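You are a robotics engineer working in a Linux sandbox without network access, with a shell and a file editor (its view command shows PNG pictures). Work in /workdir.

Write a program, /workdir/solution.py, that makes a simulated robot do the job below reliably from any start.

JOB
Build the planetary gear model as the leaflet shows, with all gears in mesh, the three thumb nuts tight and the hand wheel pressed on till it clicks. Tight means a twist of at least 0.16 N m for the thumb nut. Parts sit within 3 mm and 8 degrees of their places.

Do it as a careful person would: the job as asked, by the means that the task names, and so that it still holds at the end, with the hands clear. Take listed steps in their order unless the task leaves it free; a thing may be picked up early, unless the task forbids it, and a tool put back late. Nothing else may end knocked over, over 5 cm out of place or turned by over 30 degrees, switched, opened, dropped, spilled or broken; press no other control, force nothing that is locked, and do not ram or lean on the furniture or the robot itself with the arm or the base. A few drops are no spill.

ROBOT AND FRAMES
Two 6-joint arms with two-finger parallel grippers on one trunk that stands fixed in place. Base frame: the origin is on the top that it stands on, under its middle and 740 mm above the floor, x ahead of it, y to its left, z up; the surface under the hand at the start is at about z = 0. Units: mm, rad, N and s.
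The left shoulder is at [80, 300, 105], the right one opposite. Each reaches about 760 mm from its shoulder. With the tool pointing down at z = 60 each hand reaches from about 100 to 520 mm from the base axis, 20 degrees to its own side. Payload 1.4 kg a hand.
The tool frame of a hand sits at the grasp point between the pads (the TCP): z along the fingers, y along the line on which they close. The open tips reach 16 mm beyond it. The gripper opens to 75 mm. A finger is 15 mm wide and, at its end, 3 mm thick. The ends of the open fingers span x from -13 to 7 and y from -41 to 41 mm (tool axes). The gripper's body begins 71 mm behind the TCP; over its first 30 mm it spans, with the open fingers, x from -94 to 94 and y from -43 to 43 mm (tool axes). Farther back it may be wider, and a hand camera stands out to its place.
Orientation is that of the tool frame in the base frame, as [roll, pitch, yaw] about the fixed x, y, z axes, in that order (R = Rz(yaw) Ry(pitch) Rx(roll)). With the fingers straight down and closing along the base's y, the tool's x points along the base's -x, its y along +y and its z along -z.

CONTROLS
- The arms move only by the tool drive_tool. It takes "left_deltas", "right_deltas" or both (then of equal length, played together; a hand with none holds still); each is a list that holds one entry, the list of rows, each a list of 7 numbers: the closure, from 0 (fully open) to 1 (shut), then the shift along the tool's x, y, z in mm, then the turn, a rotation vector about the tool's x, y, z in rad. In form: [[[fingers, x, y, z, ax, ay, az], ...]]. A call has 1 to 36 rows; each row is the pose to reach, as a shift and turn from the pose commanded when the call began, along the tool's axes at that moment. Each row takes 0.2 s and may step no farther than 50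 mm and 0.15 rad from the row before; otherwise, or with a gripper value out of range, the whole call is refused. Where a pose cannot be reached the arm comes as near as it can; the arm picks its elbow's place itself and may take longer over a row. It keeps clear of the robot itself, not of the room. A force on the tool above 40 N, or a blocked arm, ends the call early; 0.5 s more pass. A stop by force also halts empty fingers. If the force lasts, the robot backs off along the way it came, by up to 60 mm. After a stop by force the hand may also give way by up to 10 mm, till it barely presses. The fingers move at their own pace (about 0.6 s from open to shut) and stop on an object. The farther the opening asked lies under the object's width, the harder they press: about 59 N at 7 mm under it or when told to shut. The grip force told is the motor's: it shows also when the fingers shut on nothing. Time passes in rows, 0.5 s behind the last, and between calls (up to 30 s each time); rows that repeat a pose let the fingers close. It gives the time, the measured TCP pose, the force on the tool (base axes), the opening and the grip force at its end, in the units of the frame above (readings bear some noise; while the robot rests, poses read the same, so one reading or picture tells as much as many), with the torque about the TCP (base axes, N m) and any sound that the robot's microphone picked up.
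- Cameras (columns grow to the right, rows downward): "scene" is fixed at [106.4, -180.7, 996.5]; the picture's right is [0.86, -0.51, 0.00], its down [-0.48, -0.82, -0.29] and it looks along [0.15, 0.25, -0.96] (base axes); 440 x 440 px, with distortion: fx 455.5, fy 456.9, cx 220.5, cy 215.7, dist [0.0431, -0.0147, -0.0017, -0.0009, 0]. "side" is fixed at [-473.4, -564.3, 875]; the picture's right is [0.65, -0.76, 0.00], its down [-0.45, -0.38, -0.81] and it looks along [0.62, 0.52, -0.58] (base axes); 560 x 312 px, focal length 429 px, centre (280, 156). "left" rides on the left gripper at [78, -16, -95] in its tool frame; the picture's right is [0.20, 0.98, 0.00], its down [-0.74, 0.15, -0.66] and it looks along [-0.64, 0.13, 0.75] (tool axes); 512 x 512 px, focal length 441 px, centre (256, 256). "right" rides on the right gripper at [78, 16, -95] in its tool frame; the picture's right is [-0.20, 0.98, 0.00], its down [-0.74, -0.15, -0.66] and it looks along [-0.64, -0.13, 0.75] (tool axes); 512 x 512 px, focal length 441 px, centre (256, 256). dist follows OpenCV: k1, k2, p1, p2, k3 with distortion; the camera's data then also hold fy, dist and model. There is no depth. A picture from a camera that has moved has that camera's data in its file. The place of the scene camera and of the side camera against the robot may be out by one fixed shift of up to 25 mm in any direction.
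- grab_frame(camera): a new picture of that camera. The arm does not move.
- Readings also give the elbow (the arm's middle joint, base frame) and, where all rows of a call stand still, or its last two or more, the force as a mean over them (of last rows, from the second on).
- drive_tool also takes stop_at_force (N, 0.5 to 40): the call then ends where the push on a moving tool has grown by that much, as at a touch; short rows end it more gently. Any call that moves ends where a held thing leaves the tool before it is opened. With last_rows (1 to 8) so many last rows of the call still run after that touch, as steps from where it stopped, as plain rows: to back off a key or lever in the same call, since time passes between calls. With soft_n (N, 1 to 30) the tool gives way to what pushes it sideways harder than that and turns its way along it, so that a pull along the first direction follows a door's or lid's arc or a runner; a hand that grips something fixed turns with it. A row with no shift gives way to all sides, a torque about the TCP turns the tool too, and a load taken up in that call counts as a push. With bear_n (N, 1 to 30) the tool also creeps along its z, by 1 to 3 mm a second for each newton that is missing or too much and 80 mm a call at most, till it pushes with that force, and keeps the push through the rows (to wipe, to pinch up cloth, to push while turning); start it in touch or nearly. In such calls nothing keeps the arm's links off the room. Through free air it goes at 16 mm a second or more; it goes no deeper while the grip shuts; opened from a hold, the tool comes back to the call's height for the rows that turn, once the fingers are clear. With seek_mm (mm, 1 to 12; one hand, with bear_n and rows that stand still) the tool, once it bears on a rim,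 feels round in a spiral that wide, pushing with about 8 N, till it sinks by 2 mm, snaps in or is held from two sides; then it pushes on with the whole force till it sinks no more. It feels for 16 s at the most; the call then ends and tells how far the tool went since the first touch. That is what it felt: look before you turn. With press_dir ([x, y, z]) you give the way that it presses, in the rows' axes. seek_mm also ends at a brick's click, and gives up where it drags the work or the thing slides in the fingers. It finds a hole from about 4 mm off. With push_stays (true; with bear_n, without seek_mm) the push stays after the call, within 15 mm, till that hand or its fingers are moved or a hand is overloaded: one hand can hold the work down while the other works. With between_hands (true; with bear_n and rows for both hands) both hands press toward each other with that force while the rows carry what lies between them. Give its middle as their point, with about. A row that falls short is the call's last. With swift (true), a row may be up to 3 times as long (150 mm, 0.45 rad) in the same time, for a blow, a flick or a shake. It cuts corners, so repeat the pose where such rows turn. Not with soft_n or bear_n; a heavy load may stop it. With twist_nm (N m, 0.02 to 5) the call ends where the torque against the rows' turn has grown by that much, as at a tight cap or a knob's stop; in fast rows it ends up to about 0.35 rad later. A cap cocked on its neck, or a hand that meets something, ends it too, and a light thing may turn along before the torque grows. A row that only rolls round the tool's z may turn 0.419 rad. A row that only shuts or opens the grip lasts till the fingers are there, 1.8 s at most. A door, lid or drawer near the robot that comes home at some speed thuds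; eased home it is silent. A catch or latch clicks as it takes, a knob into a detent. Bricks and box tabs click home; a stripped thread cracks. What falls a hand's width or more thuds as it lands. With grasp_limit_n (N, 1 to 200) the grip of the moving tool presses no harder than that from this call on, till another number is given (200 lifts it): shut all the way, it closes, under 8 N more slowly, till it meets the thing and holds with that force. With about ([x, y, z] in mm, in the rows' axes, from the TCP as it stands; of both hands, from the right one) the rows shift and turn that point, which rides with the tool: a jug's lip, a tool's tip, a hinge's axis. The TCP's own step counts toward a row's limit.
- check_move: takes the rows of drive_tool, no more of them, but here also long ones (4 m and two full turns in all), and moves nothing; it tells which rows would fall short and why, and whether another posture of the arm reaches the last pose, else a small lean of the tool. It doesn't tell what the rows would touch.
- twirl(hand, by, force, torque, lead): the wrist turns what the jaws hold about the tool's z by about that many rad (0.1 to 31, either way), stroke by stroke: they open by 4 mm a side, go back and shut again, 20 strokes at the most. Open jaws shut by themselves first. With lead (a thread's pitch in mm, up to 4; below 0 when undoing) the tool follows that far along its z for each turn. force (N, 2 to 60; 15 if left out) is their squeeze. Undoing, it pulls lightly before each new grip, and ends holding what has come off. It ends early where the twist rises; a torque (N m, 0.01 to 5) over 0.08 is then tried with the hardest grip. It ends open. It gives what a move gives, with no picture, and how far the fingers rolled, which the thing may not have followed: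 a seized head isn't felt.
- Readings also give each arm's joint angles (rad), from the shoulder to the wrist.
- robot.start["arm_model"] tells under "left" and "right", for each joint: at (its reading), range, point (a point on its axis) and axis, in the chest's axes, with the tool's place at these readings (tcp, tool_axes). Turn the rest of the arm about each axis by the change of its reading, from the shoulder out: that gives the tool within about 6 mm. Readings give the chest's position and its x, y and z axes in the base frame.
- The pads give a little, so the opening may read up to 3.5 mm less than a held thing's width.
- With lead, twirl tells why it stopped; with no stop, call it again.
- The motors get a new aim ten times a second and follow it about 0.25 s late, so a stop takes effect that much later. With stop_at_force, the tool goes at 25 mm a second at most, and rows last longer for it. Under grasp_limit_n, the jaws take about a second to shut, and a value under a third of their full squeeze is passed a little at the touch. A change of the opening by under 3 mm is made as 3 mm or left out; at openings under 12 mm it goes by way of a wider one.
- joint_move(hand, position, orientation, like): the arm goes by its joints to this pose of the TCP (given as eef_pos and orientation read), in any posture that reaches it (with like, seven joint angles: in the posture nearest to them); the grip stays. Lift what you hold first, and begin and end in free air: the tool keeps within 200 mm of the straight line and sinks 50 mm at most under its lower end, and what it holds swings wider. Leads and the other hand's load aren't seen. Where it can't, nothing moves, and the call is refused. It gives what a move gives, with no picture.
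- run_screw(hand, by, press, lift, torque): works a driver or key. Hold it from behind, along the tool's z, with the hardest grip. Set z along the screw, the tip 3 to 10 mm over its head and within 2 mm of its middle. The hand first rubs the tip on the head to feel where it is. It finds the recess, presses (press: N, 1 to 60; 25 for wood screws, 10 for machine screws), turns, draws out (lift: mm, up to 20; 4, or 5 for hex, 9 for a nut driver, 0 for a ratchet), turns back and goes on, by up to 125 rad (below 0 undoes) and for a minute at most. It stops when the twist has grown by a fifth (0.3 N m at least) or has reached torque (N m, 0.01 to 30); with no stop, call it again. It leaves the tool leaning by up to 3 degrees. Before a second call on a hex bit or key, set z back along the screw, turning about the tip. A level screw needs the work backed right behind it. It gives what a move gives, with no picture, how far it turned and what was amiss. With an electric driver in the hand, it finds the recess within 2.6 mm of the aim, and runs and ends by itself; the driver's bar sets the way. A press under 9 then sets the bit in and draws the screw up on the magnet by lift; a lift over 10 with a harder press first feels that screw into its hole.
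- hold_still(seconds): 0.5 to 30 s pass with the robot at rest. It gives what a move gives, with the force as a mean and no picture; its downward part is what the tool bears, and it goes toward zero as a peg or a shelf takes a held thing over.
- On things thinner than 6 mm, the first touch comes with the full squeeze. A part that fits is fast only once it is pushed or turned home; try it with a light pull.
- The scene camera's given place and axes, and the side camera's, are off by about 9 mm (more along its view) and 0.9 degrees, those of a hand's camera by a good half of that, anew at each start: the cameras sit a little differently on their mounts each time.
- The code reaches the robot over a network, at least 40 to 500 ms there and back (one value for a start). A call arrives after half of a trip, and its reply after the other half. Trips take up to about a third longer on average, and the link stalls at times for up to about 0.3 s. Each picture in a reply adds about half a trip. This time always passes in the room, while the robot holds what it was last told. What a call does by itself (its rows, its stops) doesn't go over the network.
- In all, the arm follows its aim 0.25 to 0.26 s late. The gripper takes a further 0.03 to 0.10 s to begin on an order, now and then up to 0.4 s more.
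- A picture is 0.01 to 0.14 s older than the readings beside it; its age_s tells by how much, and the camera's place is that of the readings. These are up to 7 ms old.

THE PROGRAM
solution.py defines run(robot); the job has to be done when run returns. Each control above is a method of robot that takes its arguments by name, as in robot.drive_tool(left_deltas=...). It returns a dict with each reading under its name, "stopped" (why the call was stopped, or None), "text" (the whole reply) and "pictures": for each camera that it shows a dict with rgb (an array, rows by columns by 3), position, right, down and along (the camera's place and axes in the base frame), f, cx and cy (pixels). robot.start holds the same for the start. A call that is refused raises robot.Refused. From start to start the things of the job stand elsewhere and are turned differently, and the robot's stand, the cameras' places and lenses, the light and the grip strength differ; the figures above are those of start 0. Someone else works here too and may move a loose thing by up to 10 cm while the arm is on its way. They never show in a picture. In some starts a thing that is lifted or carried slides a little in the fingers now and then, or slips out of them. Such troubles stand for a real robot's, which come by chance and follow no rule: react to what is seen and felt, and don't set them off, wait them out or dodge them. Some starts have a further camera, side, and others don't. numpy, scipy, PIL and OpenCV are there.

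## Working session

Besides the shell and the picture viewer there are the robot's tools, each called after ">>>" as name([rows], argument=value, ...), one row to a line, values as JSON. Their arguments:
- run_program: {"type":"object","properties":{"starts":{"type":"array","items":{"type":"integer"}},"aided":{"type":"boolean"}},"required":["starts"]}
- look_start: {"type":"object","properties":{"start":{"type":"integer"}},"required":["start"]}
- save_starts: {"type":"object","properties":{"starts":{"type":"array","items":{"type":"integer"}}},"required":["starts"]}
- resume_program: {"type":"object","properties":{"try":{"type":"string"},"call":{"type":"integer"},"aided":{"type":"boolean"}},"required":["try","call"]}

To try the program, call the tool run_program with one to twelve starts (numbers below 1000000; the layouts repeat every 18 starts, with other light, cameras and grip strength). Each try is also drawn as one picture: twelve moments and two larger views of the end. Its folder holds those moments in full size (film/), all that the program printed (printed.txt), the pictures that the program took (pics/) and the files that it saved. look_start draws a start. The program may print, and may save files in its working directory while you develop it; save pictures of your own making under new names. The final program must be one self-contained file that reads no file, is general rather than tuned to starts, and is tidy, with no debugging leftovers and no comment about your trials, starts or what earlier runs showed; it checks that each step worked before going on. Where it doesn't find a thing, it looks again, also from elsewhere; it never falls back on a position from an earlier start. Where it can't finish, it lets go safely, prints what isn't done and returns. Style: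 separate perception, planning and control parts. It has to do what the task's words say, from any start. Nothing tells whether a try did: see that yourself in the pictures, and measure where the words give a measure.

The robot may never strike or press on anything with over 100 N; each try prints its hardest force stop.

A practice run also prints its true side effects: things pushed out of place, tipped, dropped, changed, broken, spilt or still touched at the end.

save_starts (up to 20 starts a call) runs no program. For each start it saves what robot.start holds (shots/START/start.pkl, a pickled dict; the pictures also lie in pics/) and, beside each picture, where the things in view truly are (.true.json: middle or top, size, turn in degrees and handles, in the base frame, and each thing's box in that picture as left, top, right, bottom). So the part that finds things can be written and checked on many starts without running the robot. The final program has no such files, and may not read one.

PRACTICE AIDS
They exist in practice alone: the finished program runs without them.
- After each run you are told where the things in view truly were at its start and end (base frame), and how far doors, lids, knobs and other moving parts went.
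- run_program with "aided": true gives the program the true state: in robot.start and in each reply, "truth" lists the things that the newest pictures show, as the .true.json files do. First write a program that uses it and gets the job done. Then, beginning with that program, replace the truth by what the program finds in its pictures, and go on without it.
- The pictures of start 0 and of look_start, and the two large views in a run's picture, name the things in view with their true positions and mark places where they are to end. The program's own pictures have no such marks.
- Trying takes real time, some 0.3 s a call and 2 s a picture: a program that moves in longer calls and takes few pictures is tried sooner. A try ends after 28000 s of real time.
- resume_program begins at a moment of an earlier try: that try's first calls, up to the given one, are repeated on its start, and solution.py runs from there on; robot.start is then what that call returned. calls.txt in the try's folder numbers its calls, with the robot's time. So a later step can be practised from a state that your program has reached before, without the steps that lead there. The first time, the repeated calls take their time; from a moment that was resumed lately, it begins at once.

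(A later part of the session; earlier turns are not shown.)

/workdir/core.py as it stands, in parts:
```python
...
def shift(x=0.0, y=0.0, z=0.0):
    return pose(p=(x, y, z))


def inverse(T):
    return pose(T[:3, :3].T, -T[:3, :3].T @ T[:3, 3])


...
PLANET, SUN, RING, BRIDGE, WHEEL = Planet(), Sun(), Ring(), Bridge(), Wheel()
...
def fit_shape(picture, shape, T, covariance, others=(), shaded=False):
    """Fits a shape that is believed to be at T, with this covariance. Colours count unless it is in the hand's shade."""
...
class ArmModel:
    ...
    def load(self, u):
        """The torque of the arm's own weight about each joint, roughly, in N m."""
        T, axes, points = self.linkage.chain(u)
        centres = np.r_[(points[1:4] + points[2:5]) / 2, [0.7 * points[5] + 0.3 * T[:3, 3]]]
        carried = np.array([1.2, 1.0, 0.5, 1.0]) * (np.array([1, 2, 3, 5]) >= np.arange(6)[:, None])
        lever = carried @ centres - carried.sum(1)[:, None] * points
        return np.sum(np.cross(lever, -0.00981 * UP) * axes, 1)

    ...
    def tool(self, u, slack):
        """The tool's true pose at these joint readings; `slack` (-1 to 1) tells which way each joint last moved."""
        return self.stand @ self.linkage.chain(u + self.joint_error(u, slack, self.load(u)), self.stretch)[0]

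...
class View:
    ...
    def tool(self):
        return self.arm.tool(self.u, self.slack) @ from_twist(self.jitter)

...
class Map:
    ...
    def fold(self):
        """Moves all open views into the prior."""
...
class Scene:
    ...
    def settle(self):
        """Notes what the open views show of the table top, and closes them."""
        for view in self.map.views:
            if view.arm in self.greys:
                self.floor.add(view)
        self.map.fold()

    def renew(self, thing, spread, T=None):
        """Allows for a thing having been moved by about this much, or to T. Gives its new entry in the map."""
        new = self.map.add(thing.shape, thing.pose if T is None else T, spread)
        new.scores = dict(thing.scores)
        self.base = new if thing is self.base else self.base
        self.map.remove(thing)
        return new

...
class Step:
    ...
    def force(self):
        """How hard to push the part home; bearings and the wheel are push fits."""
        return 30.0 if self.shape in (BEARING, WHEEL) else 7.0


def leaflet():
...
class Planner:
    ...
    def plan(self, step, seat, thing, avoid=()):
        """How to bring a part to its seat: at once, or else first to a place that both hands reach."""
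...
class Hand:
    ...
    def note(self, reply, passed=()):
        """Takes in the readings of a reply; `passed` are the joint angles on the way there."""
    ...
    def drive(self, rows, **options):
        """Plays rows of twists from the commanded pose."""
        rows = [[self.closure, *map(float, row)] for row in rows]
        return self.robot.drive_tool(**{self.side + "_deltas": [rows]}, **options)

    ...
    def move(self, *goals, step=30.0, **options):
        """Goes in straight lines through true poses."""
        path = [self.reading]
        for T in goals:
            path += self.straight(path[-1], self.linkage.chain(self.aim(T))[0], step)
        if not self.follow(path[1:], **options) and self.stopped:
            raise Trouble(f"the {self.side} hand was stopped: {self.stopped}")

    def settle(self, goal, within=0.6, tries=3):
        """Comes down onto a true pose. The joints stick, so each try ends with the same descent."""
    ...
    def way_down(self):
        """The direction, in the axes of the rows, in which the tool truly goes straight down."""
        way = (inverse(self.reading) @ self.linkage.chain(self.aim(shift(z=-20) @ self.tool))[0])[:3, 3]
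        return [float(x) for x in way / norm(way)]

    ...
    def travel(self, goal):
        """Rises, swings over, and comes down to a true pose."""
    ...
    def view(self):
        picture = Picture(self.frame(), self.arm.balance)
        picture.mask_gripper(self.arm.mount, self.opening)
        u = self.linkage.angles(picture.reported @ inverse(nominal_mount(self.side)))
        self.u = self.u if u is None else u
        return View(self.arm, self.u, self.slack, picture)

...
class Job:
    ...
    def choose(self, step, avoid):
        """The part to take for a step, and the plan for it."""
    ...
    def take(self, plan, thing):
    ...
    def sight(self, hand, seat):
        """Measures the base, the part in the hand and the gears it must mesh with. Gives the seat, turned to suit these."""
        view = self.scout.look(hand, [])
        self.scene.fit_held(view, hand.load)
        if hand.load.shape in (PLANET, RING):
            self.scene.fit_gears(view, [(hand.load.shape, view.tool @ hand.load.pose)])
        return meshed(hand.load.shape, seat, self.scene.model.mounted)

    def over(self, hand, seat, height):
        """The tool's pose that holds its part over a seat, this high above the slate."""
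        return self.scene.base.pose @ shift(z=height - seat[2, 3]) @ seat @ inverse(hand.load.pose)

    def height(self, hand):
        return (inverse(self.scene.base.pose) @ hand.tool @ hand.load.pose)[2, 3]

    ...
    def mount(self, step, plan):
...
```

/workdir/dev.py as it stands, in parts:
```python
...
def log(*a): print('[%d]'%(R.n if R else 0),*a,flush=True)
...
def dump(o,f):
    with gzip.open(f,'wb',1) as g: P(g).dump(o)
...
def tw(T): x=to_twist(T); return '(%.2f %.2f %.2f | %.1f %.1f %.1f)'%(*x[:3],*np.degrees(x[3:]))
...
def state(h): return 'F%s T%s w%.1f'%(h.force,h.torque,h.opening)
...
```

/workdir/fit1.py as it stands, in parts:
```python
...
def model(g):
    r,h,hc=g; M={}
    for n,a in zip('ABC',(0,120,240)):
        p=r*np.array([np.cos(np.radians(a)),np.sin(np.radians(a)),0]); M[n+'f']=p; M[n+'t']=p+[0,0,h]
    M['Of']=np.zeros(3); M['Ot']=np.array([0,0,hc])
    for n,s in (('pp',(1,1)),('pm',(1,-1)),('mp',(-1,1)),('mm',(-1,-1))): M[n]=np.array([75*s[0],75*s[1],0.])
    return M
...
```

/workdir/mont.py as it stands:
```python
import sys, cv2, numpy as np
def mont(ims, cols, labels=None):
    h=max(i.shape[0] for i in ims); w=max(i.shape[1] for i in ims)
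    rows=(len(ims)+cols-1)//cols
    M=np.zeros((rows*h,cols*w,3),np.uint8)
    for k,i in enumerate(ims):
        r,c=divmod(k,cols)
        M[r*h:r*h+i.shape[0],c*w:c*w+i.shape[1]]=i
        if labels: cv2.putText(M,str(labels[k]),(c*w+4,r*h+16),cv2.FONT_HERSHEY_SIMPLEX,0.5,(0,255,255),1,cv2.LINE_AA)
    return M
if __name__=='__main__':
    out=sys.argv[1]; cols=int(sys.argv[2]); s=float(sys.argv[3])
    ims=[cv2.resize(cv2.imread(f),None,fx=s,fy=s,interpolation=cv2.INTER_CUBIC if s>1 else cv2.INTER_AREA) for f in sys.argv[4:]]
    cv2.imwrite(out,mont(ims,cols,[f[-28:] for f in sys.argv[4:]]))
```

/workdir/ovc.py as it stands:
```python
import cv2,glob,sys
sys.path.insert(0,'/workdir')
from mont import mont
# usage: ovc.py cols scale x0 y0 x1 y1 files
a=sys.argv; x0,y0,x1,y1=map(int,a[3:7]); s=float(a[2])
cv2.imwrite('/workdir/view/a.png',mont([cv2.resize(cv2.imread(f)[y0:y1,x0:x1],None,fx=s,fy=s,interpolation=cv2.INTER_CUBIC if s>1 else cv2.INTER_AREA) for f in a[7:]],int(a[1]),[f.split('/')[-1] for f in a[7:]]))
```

View /workdir/view/a.png

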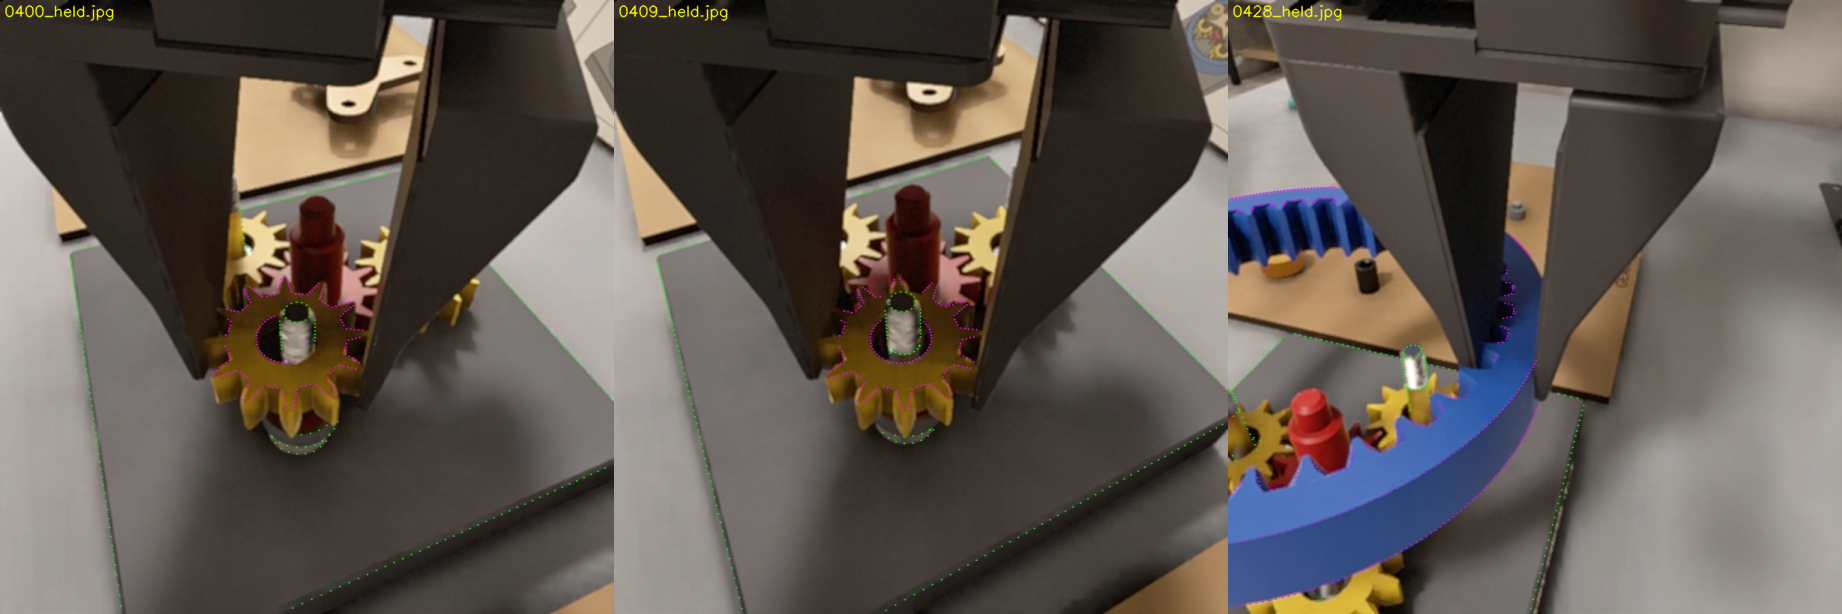

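```bash
cd /workdir; python3 ovc.py 3 2 340 440 650 750 runs/021_start5/ov/0392_held.jpg runs/021_start5/ov/0400_held.jpg runs/021_start5/ov/0409_held.jpg; cp view/a.png view/b.png;  python3 ovc.py 3 0.6 0 0 1024 1024 runs/021_start5/ov/04{30,36}_held.jpg runs/021_start5/ov/0420_look.jpg; python3 -c "
import cv2,numpy as np
a=cv2.imread('view/a.png');b=cv2.imread('view/b.png');w=min(a.shape[1],b.shape[1]);cv2.imwrite('view/a.png',np.vstack([b[:,:w],a[:,:w]]))"
```

```text
(no output)
```

View /workdir/view/a.png

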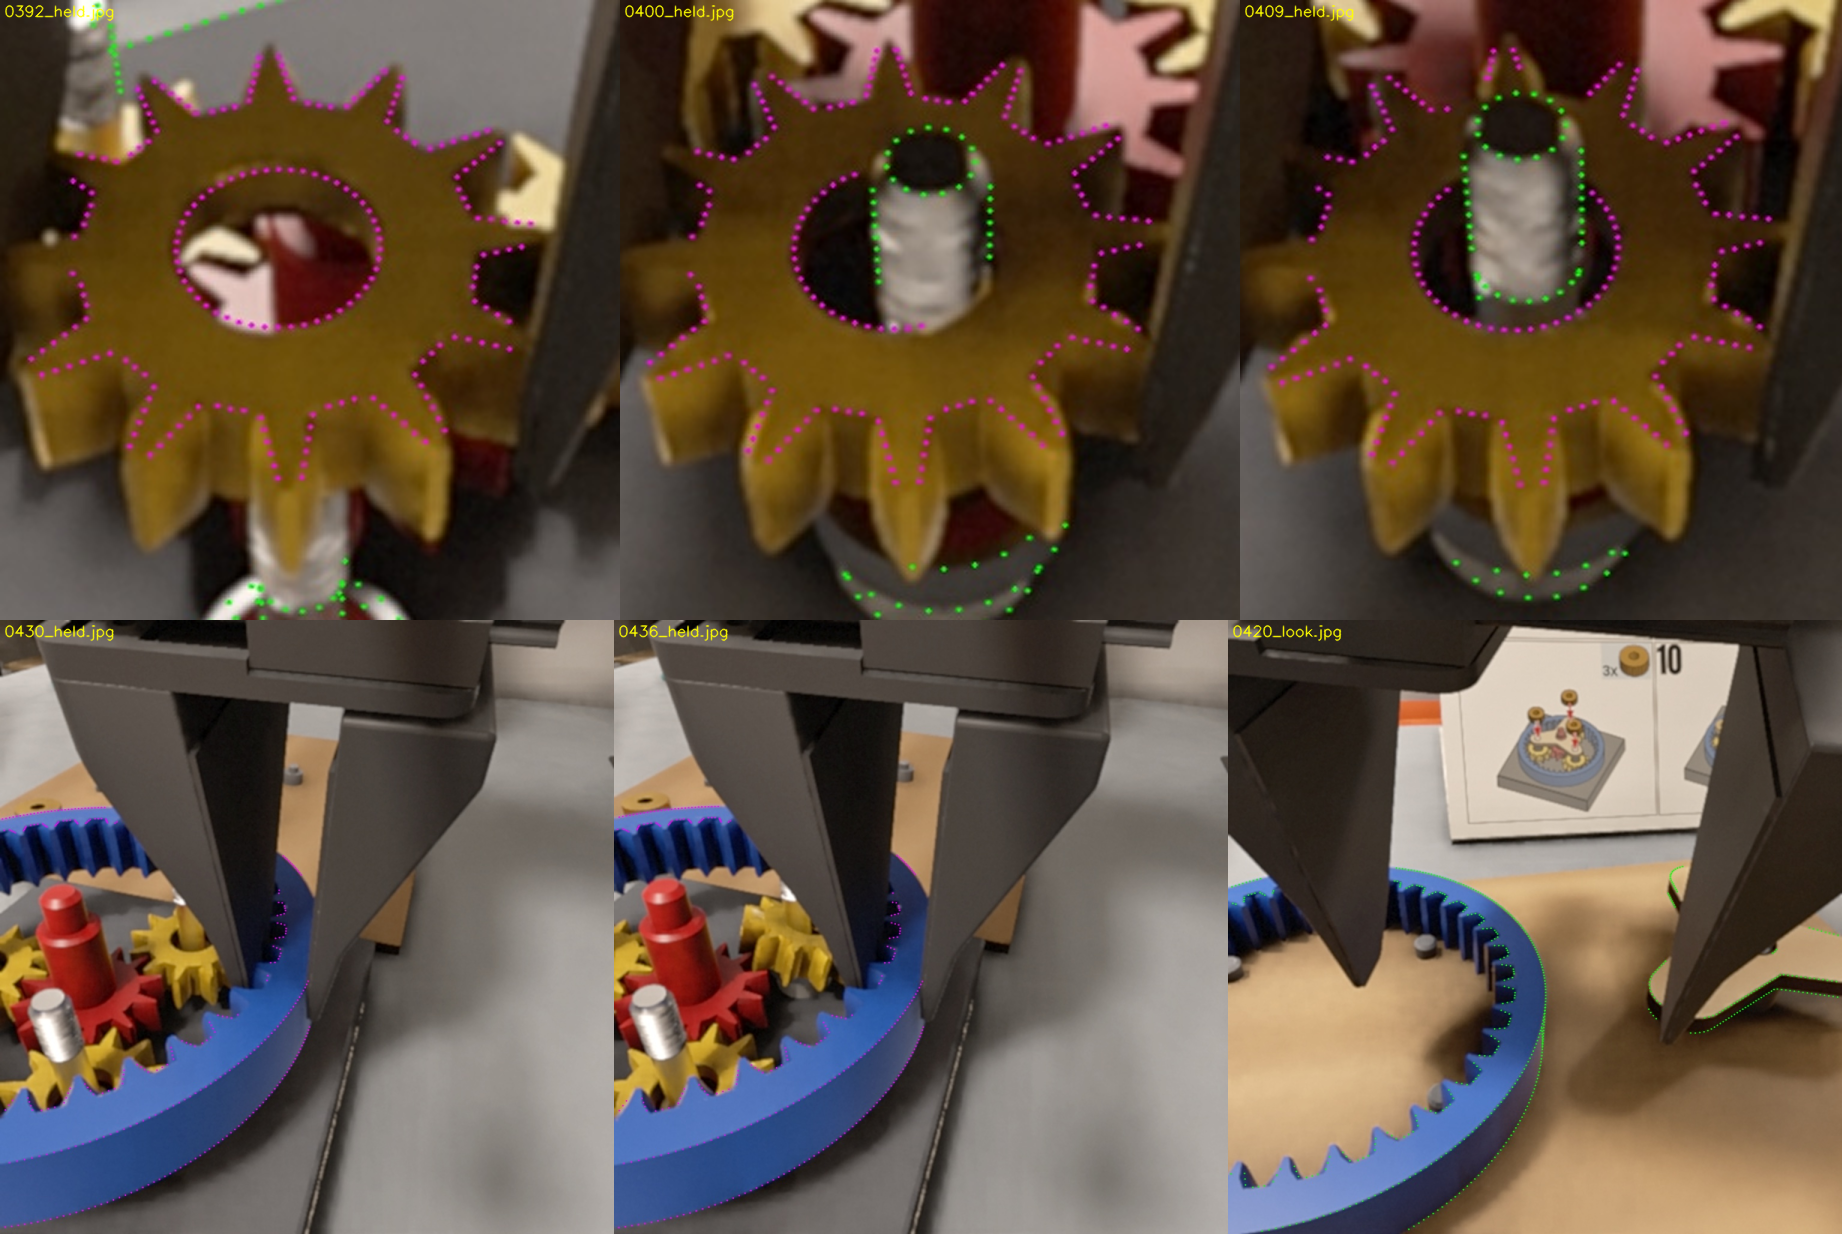

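```bash
cd /workdir; cat runs/021_start5/log.txt | grep "  move\|press" | cut -c1-150 | sed -n '4,48p'; python3 ovc.py 2 2.4 0 330 420 750 runs/021_start5/ov/04{30,36}_on_sun.jpg
```

```text
[389]   move [ 1.3  0.1 -0.6] F [ 0.4 -0.5 -1.1] part [-27.9 357.6  20.7]
[393]   move [-0.7 -0.1  0.8] F [-0.3  1.2 -0.2] part [-18.9 -31.2  28.8]
[395]   move [-0.2  0.  -0.6] F [-0.5  0.3  0. ] part [-18.3 -31.   22.9]
[396]   press 7 2.6s (0.0,) F[0.2 0.9 5.8] T[ 0.13 -0.06 -0.02] w38.8 (-18.34 -31.44 17.47 | 0.0 -0.1 101.0)
[397]   press 7 3.4s (2.4,) F[0.7 0.6 9.1] T[ 0.12 -0.11  0.01] w38.8 (-17.75 -32.17 16.84 | -0.1 -0.1 101.3)
[398]   press 7 3.7s (3.2,) F[1.7 0.6 8.9] T[ 0.15 -0.16 -0.01] w38.8 (-17.58 -32.63 16.28 | -0.2 0.1 101.2)
[399]   move [-2.   1.1 -2.5] F [ 0.8 -1.   0.8] part [-20.2 -30.   26.5]
[401]   move [0.6 1.1 0.7] F [-1.4 -0.4 -0.7] part [-17.4 -29.9  24.3]
[402]   move [ 1.3 -0.8  0.4] F [ 0.  -0.7  0.4] part [-16.5 -31.5  24.1]
[403]   move [ 0.4  0.2 -0.3] F [0.3 0.2 0.1] part [-17.1 -31.   23.4]
[404]   move [-1.1  0.7 -1.3] F [ 0.6 -1.   0.4] part [-18.9 -30.4  22.2]
[405]   press 7 2.5s (0.0,) F[-1.2  0.8  5.5] T[ 0.01 -0.11  0.  ] w38.8 (-19.73 -31.61 14.10 | 0.0 0.9 97.3)
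[406]   press 7 3.1s (2.4,) F[-1.4  2.2  6.3] T[ 0.03 -0.1   0.  ] w38.8 (-19.74 -31.73 13.60 | -0.2 1.1 97.2)
[407]   press 7 3.5s (3.2,) F[0.4 0.4 7.2] T[ 0.05 -0.07  0.02] w38.8 (-19.45 -32.06 13.67 | -0.1 1.1 97.2)
[408]   move [ 0.1 -0.1 -3.2] F [ 0.8 -0.8  0.3] part [-17.9 -31.2  25.8]
[410]   move [ 0.2  0.1 -1.3] F [ 0.  -1.   0.3] part [-17.8 -31.   22.2]
[411]   move [-0.3  0.7  2. ] F [ 0.9  0.2 -0.7] part [-18.3 -30.4  25.2]
[412]   move [ 0.1 -0.3 -1. ] F [-0.4  1.   0.3] part [-18.  -31.2  23. ]
[413]   press 7 2.6s (0.0,) F[-1.   1.7  7.7] T[-0.01 -0.07 -0.02] w38.8 (-18.30 -32.52 7.16 | -0.4 0.2 100.3)
[415]   move [ 1.5 -1.5 -1.8] F [ 0.9 -0.7 -0.6]
[419]   move [ 0.3 -0.7  1.5] F [ 1.  -0.4  0.6]
[422]   move [-1.4 -0.2 -0.1] F [-0.2 -0.7  0.6]
[423]   move [0.1 0.2 0.2] F [ 0.   0.2 -0.2]
[424]   move [ 1.1 -0.1  0.2] F [ 0.1 -0.3  0.3]
[426]   move [-0.4  0.7 -3.3] F [-0.6 -0.6 -0.8] part [ 99.1 306.6  17.3]
[429]   move [0.3 1.8 0. ] F [ 0.3 -0.2 -0.6] part [ 0.3  2.1 28.2]
[431]   move [ 0.4 -0.1  0.1] F [ 0.3 -0.7 -0.5] part [ 0.5 -0.3 23.8]
[432]   press 7 3.2s (0.0,) F[-0.3  0.4  6.3] T[-0.08 -0.19  0.04] w13.7 (-0.14 -1.77 17.51 | -0.3 -0.4 -62.2)
[433]   press 7 4.0s (2.4,) F[-1.6  2.4  6.4] T[-0.27 -0.22  0.07] w13.7 (0.13 -1.61 17.19 | -0.3 -0.4 -61.9)
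[434]   press 7 4.3s (3.2,) F[-0.4  0.7  8.1] T[-0.28 -0.22  0.03] w13.7 (-0.81 -2.37 16.75 | -0.6 -0.2 -62.0)
[435]   move [-1.   0.6 -2.6] F [-0.5 -0.5  0.4] part [-1.3  0.5 26. ]
[437]   move [-0.1 -0.1 -0.3] F [ 0.1 -0.4  0. ] part [-0.2 -0.2 22.9]
[438]   press 7 3.1s (0.0,) F[-0.9 -0.3  6.7] T[-0.14 -0.17  0.04] w13.7 (0.50 -1.37 17.52 | -0.2 -0.1 -61.9)
[439]   press 7 4.0s (2.4,) F[-3.   1.8  6.5] T[-0.26 -0.21  0.05] w13.7 (0.70 -1.49 17.10 | -0.2 -0.2 -61.7)
[440]   press 7 4.3s (3.2,) F[-2.1  0.7  8.4] T[-0.33 -0.18  0.02] w13.7 (0.13 -2.00 16.82 | -0.5 -0.2 -61.6)
[441]   move [-0.7  2.7 -3. ] F [ 0.4 -0.7 -0.7] part [-0.8  3.  26. ]
[443]   move [ 0.7  0.6 -0.6] F [-1.6  0.9 -0.1] part [ 0.7  0.7 22.9]
[444]   move [ 0.7 -1.2  2.3] F [-0.4  0.7 -0.3] part [ 1.  -1.1 25.9]
[445]   move [ 0.3  0.1 -0.4] F [ 0.2  0.7 -0.6] part [ 0.7 -0.3 24. ]
[446]   move [-0.1  1.   0. ] F [-0.8  0.3 -0.8] part [-0.   1.1 23.5]
[447]   press 7 3.2s (0.0,) F[-0.9  0.1  6.6] T[-0.14 -0.2  -0.01] w13.7 (1.01 -1.19 18.18 | -0.1 -0.3 -61.5)
[448]   press 7 4.0s (2.4,) F[-1.3  0.1  5.8] T[-0.17 -0.13  0.03] w13.7 (0.79 -0.96 17.68 | -0.2 -0.3 -61.4)
[449]   press 7 4.4s (3.2,) F[-0.5 -1.   7.2] T[-0.26 -0.19 -0.04] w13.7 (0.06 -1.96 16.93 | -0.6 -0.1 -61.2)
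[450]   move [-0.6  1.6 -2.4] F [0.1 0.  0.1] part [-0.7  2.  26.5]
[452]   move [-0.4  0.6  0.3] F [ 0.6  0.1 -0.8] part [-0.5  0.9 23.7]
```

View /workdir/view/a.png

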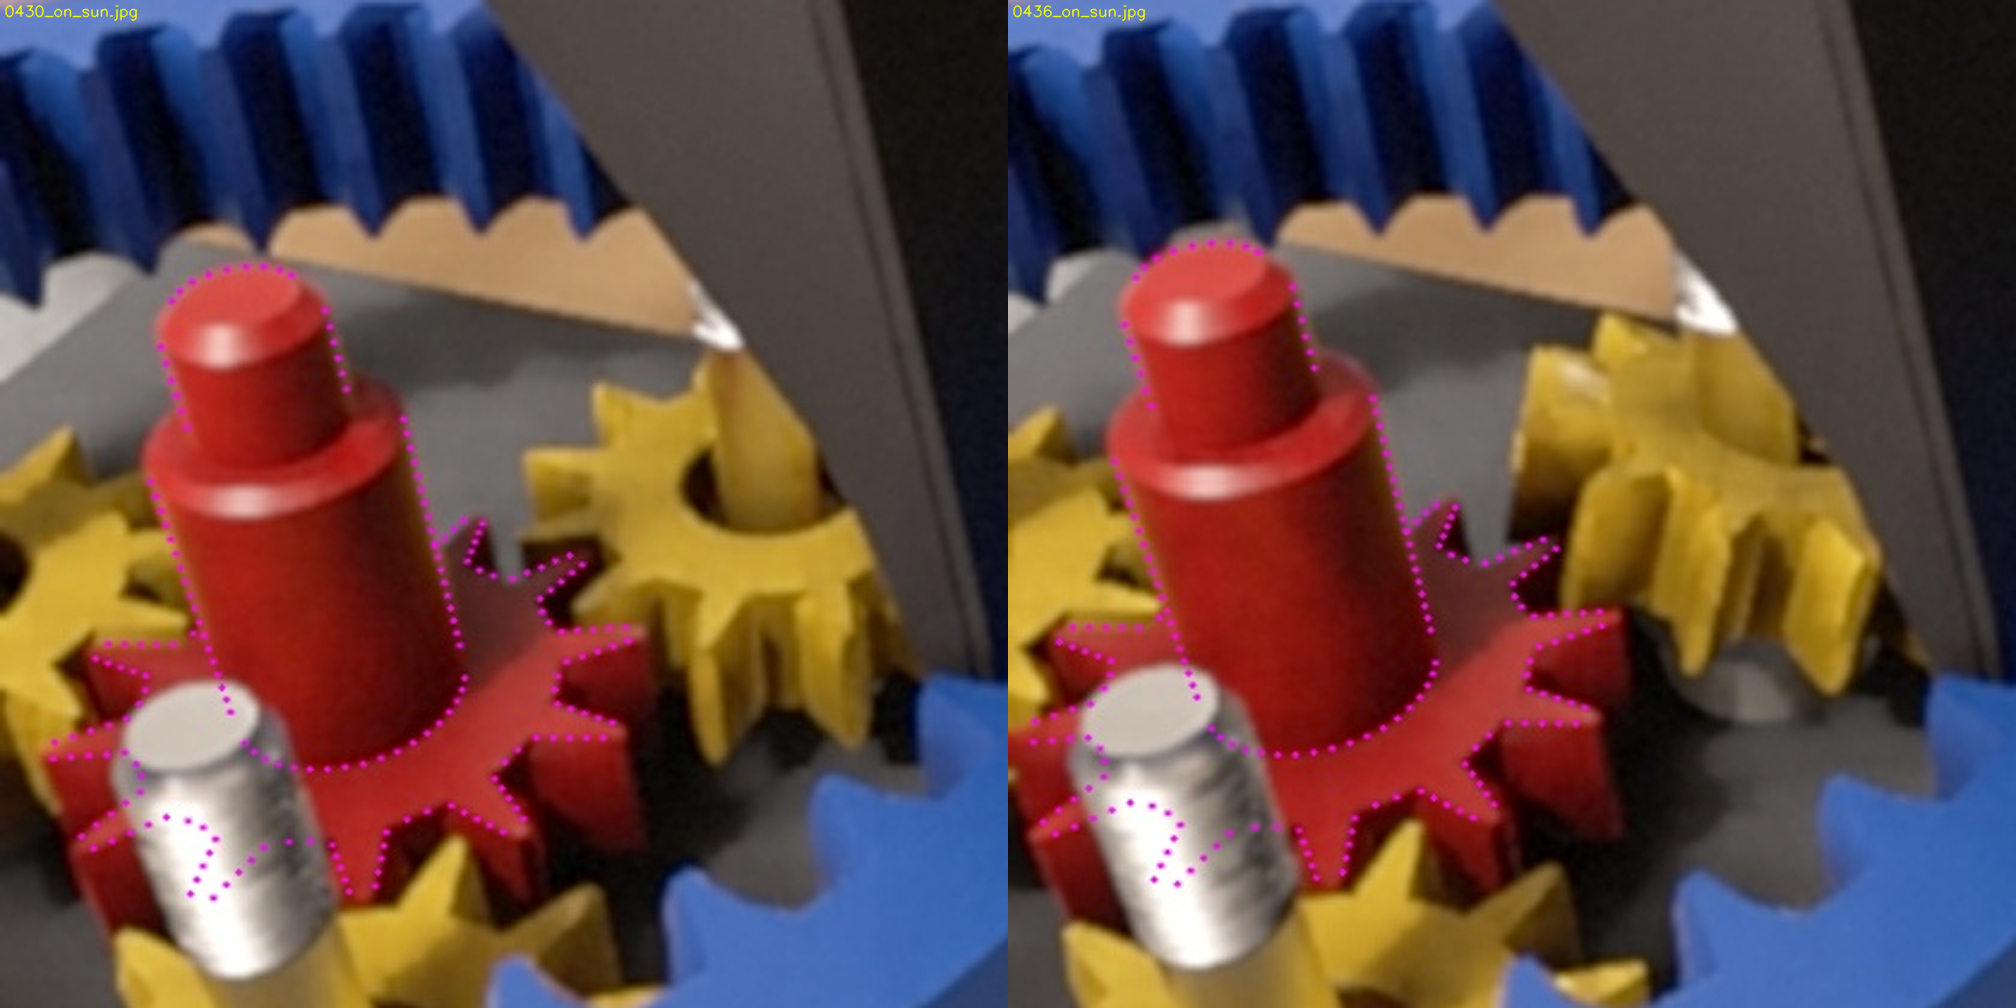

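```bash
cd /workdir; cat > exp.py <<'E'
from dev import *
import hooks
def run(job):
    sc=job.scene
    job.steps=leaflet()[len(job.scene.model.mounted):]
    step=job.steps[0]; plan,thing=job.choose(step,[]); h=plan.hand
    g0=Hand.grip
    def meas(tag):
        v=h.view(); T=inverse(v.camera)@thing.pose
        t=[t for t in sc.parts if t.shape is RING]
        if t: T=inverse(v.camera)@t[0].pose
        f=fit_shape(v.picture,RING,T,np.diag([2,2,2,.02,.02,.02])**2,shaded=True)
        log(tag,'%.2f %.2f'%(f.score,f.seen),'vs map',tw(inverse(T)@f.pose),'vs grasp',tw(plan.grasp@v.arm.mount@f.pose))
    def g(s,o):
        meas('before'); g0(s,o); meas('after')
    Hand.grip=g
    job.take(plan,thing); Hand.grip=g0
    log('expected vs grasp',tw(plan.grasp@h.load.expected))
    seat=inverse(sc.base.pose)@plan.goal
    h.travel(job.over(h,seat,65)); sc.renew(sc.base,(1,1,5,.05,.05,.01)); seat=job.sight(h,seat)
    log('held vs grasp',tw(plan.grasp@h.load.pose))
    h.move(job.over(h,seat,59),job.over(h,seat,28),step=8); seat=job.sight(h,seat)
    job.seat=seat; job.h=h; sc.map.fold(); dump(job,'state_%d.gz'%h.robot.n)
    for d in ((-.6,-1),(0,0)):
        s=shift(*d)@seat
        h.settle(job.over(h,s,22.5),within=.4,tries=5)
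        for z in (20.5,19.5,18.5,17.5,16):
            h.note(h.drive([np.r_[np.array(h.way_down())*(1 if z>17 else 1.5),0,0,0]]*3)); log(z,state(h),tw(inverse(sc.base.pose)@h.tool@h.load.pose))
            if h.force[2]>2.5: break
        job.sight(h,seat)
        if job.height(h)<17: break
        h.move(*(job.over(h,seat,20+z) for z in (16,16,12,9)),step=8); seat=job.sight(h,seat)
E
ls runs/021_start5/*.gz; echo /workdir/runs/021_start5/state_416.gz > resume.txt
```

```text
runs/021_start5/state_380.gz
runs/021_start5/state_416.gz
```

>>> resume_program(try="021_start5", call=416)

```text
start 5: the program ran to its end; ended at 544 s after 26 calls; force stops 0; side effects: gear ring is still touched; picture: runs/022_start5/film.png
truly, at the start (base frame, mm): slate gear base middle [324.0, 37.0, 38.0], turned -90.0 degrees; gear spacer middle [280.0, -105.0, 10.0], turned -90.0 degrees; gear spacer middle [280.0, -165.0, 10.0], turned -90.0 degrees; gear spacer middle [280.0, -225.0, 10.0], turned -90.0 degrees; gear spacer middle [280.0, -285.0, 10.0], turned -90.0 degrees; planet bearing middle [338.0, -105.0, 18.0], turned -90.0 degrees; planet gear middle [292.0, 393.0, 12.0], turned -90.0 degrees; pillar sleeve middle [396.0, -105.0, 15.0], turned -90.0 degrees; planet bearing middle [338.0, -165.0, 18.0], turned -90.0 degrees; planet gear middle [292.0, 321.0, 12.0], turned -90.0 degrees; pillar sleeve middle [396.0, -165.0, 15.0], turned -90.0 degrees; planet bearing middle [338.0, -225.0, 18.0], turned -90.0 degrees; planet gear middle [292.0, 249.0, 12.0], turned -90.0 degrees; pillar sleeve middle [396.0, -225.0, 15.0], turned -90.0 degrees; sun gear middle [151.0, 302.0, 23.0], turned 6.0 degrees; ring gear middle [420.0, 343.0, 16.0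], turned -90.0 degrees
truly, at the end (base frame, mm): slate gear base middle [324.0, 37.0, 38.0], turned -90.0 degrees; gear spacer middle [306.0, 6.0, 29.0], turned -166.0 degrees; planet bearing middle [306.0, 6.0, 36.0], turned -46.0 degrees; planet gear middle [306.0, 6.0, 39.0], turned 12.0 degrees; pillar sleeve middle [396.0, -105.0, 15.0], turned -90.0 degrees; planet bearing middle [306.0, 69.0, 36.0], turned -61.0 degrees; planet gear middle [306.0, 68.0, 39.0], turned -172.0 degrees; pillar sleeve middle [396.0, -165.0, 15.0], turned -90.0 degrees; planet gear middle [360.0, 38.0, 39.0], turned -111.0 degrees; pillar sleeve middle [396.0, -225.0, 15.0], turned -90.0 degrees; sun gear middle [324.0, 38.0, 56.0], turned 36.0 degrees; ring gear middle [325.0, 37.0, 50.0], turned -152.0 degrees; gear bridge middle [425.0, 207.0, 23.0], turned -90.0 degrees; thumb nut middle [456.0, -105.0, 13.0], turned -90.0 degrees; thumb nut middle [490.0, -341.0, 8.0], turned -159.0 degrees; thumb nut middle [456.0, -225.0, 13.0], turned -90.0 degrees
[416] resumed /workdir/runs/021_start5/state_416.gz
```

```bash
cd /workdir; cat runs/022_start5/log.txt | cut -c1-150
```

```text
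[416] take left ring ge(435,333,5.5 t0|1.81/9) cost 2.0  tilt 0.20
[418] look left jit (-0.09 0.32 -0.23 | -0.1 0.0 -0.0) brid:0.67 ring:0.70
[419]   move [ 0.5 -1.   0.2] F [-0.5  0.9  0. ]
[420] look left jit (0.21 0.56 0.05 | -0.1 0.1 -0.1) brid:0.61 ring:0.70
[421] before 0.71 0.48 vs map (0.28 -0.73 -0.19 | -0.1 -0.2 -0.1) vs grasp (0.47 -0.72 -20.52 | -0.2 -0.4 0.2)
[422]   grip 24.5 F[-0.3  0.2  0.1] T[0.04 0.03 0.01] w25.1 0.0
[423] after 0.67 0.46 vs map (0.25 -0.52 -0.12 | -0.1 -0.1 -0.3) vs grasp (0.59 0.12 -19.49 | -0.2 -0.4 -0.0)
[424]   move [ 0.1  0.  -0.2] F [0.6 0.  0.5]
[425]   move [-0.1  0.6  0.8] F [1.3 0.5 0.4]
[426]   move [0.2 0.  0. ] F [ 1.7 -0.1  0.5]
[427] before 0.61 0.43 vs map (0.05 0.11 -0.18 | -0.1 -0.2 -0.2) vs grasp (0.44 -0.13 0.07 | 0.1 0.1 -0.1)
[428]   grip 4.5 F[-0.8 -1.7 -0.1] T[0.01 0.01 0.02] w13.7 57.1
[429] after 0.65 0.32 vs map (0.39 0.40 -0.38 | -0.1 -0.2 -0.2) vs grasp (0.58 -0.11 0.45 | 0.1 0.0 -0.1)
[430]   move [-0.  -0.8 -3.7] F [-0.5  0.8 -1.2] part [ 99.1 305.9  17.1]
[430] expected vs grasp (-0.26 0.12 -0.03 | 0.1 0.2 0.0)
[432] look left jit (-0.22 -0.23 -0.51 | 0.0 0.1 0.0) base:0.44
[432]  held 0.64 seen 0.32 (0.50 -0.18 0.71 | 0.1 0.0 -0.1) part in base (-2.72 0.18 70.95 | 0.4 0.1 -61.3)
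[432]  mounted sun gear 0.57 seen 0.30 (0.56 0.50 -0.03 | 0.1 0.1 -0.8) yaw 3.9
[432]  mounted planet gear 0.78 seen 0.33 (-0.19 0.64 -0.07 | -0.1 -0.1 0.3) yaw 8.5
[432]  mounted planet gear 0.64 seen 0.14 (-0.61 -0.10 -0.08 | -0.0 -0.1 1.0) yaw 10.3
[432]  mounted planet gear 0.67 seen 0.27 (-0.15 0.26 -0.00 | -0.0 -0.0 -0.2) yaw 10.0
[432] held vs grasp (0.25 -0.06 0.68 | 0.2 0.2 -0.1)
[433]   move [-0.1  1.3 -0.2] F [-0.1 -1.  -0.9] part [-0.1  1.5 27.9]
[434] look left jit (0.00 0.00 0.00 | 0.0 0.0 0.0) 
[434]  held 0.69 seen 0.32 (0.15 -0.18 1.01 | 0.2 0.2 -0.1) part in base (-1.08 2.78 27.56 | 0.2 0.1 -61.9)
[434]  mounted sun gear 0.58 seen 0.69 (-1.12 0.13 -0.05 | 0.1 0.1 1.1) yaw 5.1
[434]  mounted planet gear 0.74 seen 0.21 (-0.72 -0.93 -0.10 | 0.0 -0.2 -0.0) yaw 8.5
[434]  mounted planet gear 0.71 seen 0.23 (0.57 -1.37 -0.04 | 0.1 -0.0 0.0) yaw 9.3
[434]  mounted planet gear 0.59 seen 0.46 (-0.94 1.66 0.11 | -0.2 -0.2 -0.2) yaw 9.8
[435]   move [0.3 0.5 0.1] F [-0.2  1.5 -0.5] part [-0.4 -0.5 22.7]
[436]   move [ 0.1 -0.4 -0.2] F [-1.4  1.  -0.9] part [-0.4 -1.4 22.4]
[437] 20.5 F[-0.1 -0.7  0.4] T[0.05 0.01 0.01] w13.7 (-0.29 -1.63 20.86 | 0.1 -0.1 -62.2)
[438] 19.5 F[1.2 0.1 0.3] T[0.03 0.04 0.02] w13.7 (-0.11 -1.76 19.96 | 0.1 -0.1 -62.2)
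[439] 18.5 F[-1.1 -0.8 -0.5] T[ 0.    0.07 -0.01] w13.7 (0.02 -1.93 18.66 | 0.1 -0.1 -62.2)
[440] 17.5 F[ 1.3 -0.2  0.4] T[0.04 0.02 0.01] w13.7 (-0.00 -1.85 18.56 | 0.1 -0.1 -62.2)
[441] 16 F[ 0.5 -0.5 -1.2] T[-0.01  0.04  0.05] w13.7 (0.19 -1.96 16.27 | 0.1 -0.1 -62.2)
[442] look left jit (0.00 0.00 0.00 | 0.0 0.0 0.0) 
[442]  held 0.70 seen 0.32 (0.19 -0.20 0.98 | 0.2 0.1 -0.1) part in base (-0.48 -1.03 16.00 | 0.1 -0.0 -62.1)
[442]  mounted sun gear 0.58 seen 0.65 (-1.58 -0.07 0.19 | 0.3 0.0 1.3) yaw 6.4
[442]  mounted planet gear 0.76 seen 0.05 (-0.60 -1.33 -0.04 | 0.1 -0.0 0.2) yaw 8.7
[442]  mounted planet gear 0.71 seen 0.27 (1.27 -1.11 0.20 | 0.2 0.1 -2.1) yaw 7.2
[442]  mounted planet gear 0.72 seen 0.43 (-1.40 1.55 0.33 | -0.3 -0.0 1.4) yaw 11.2
```

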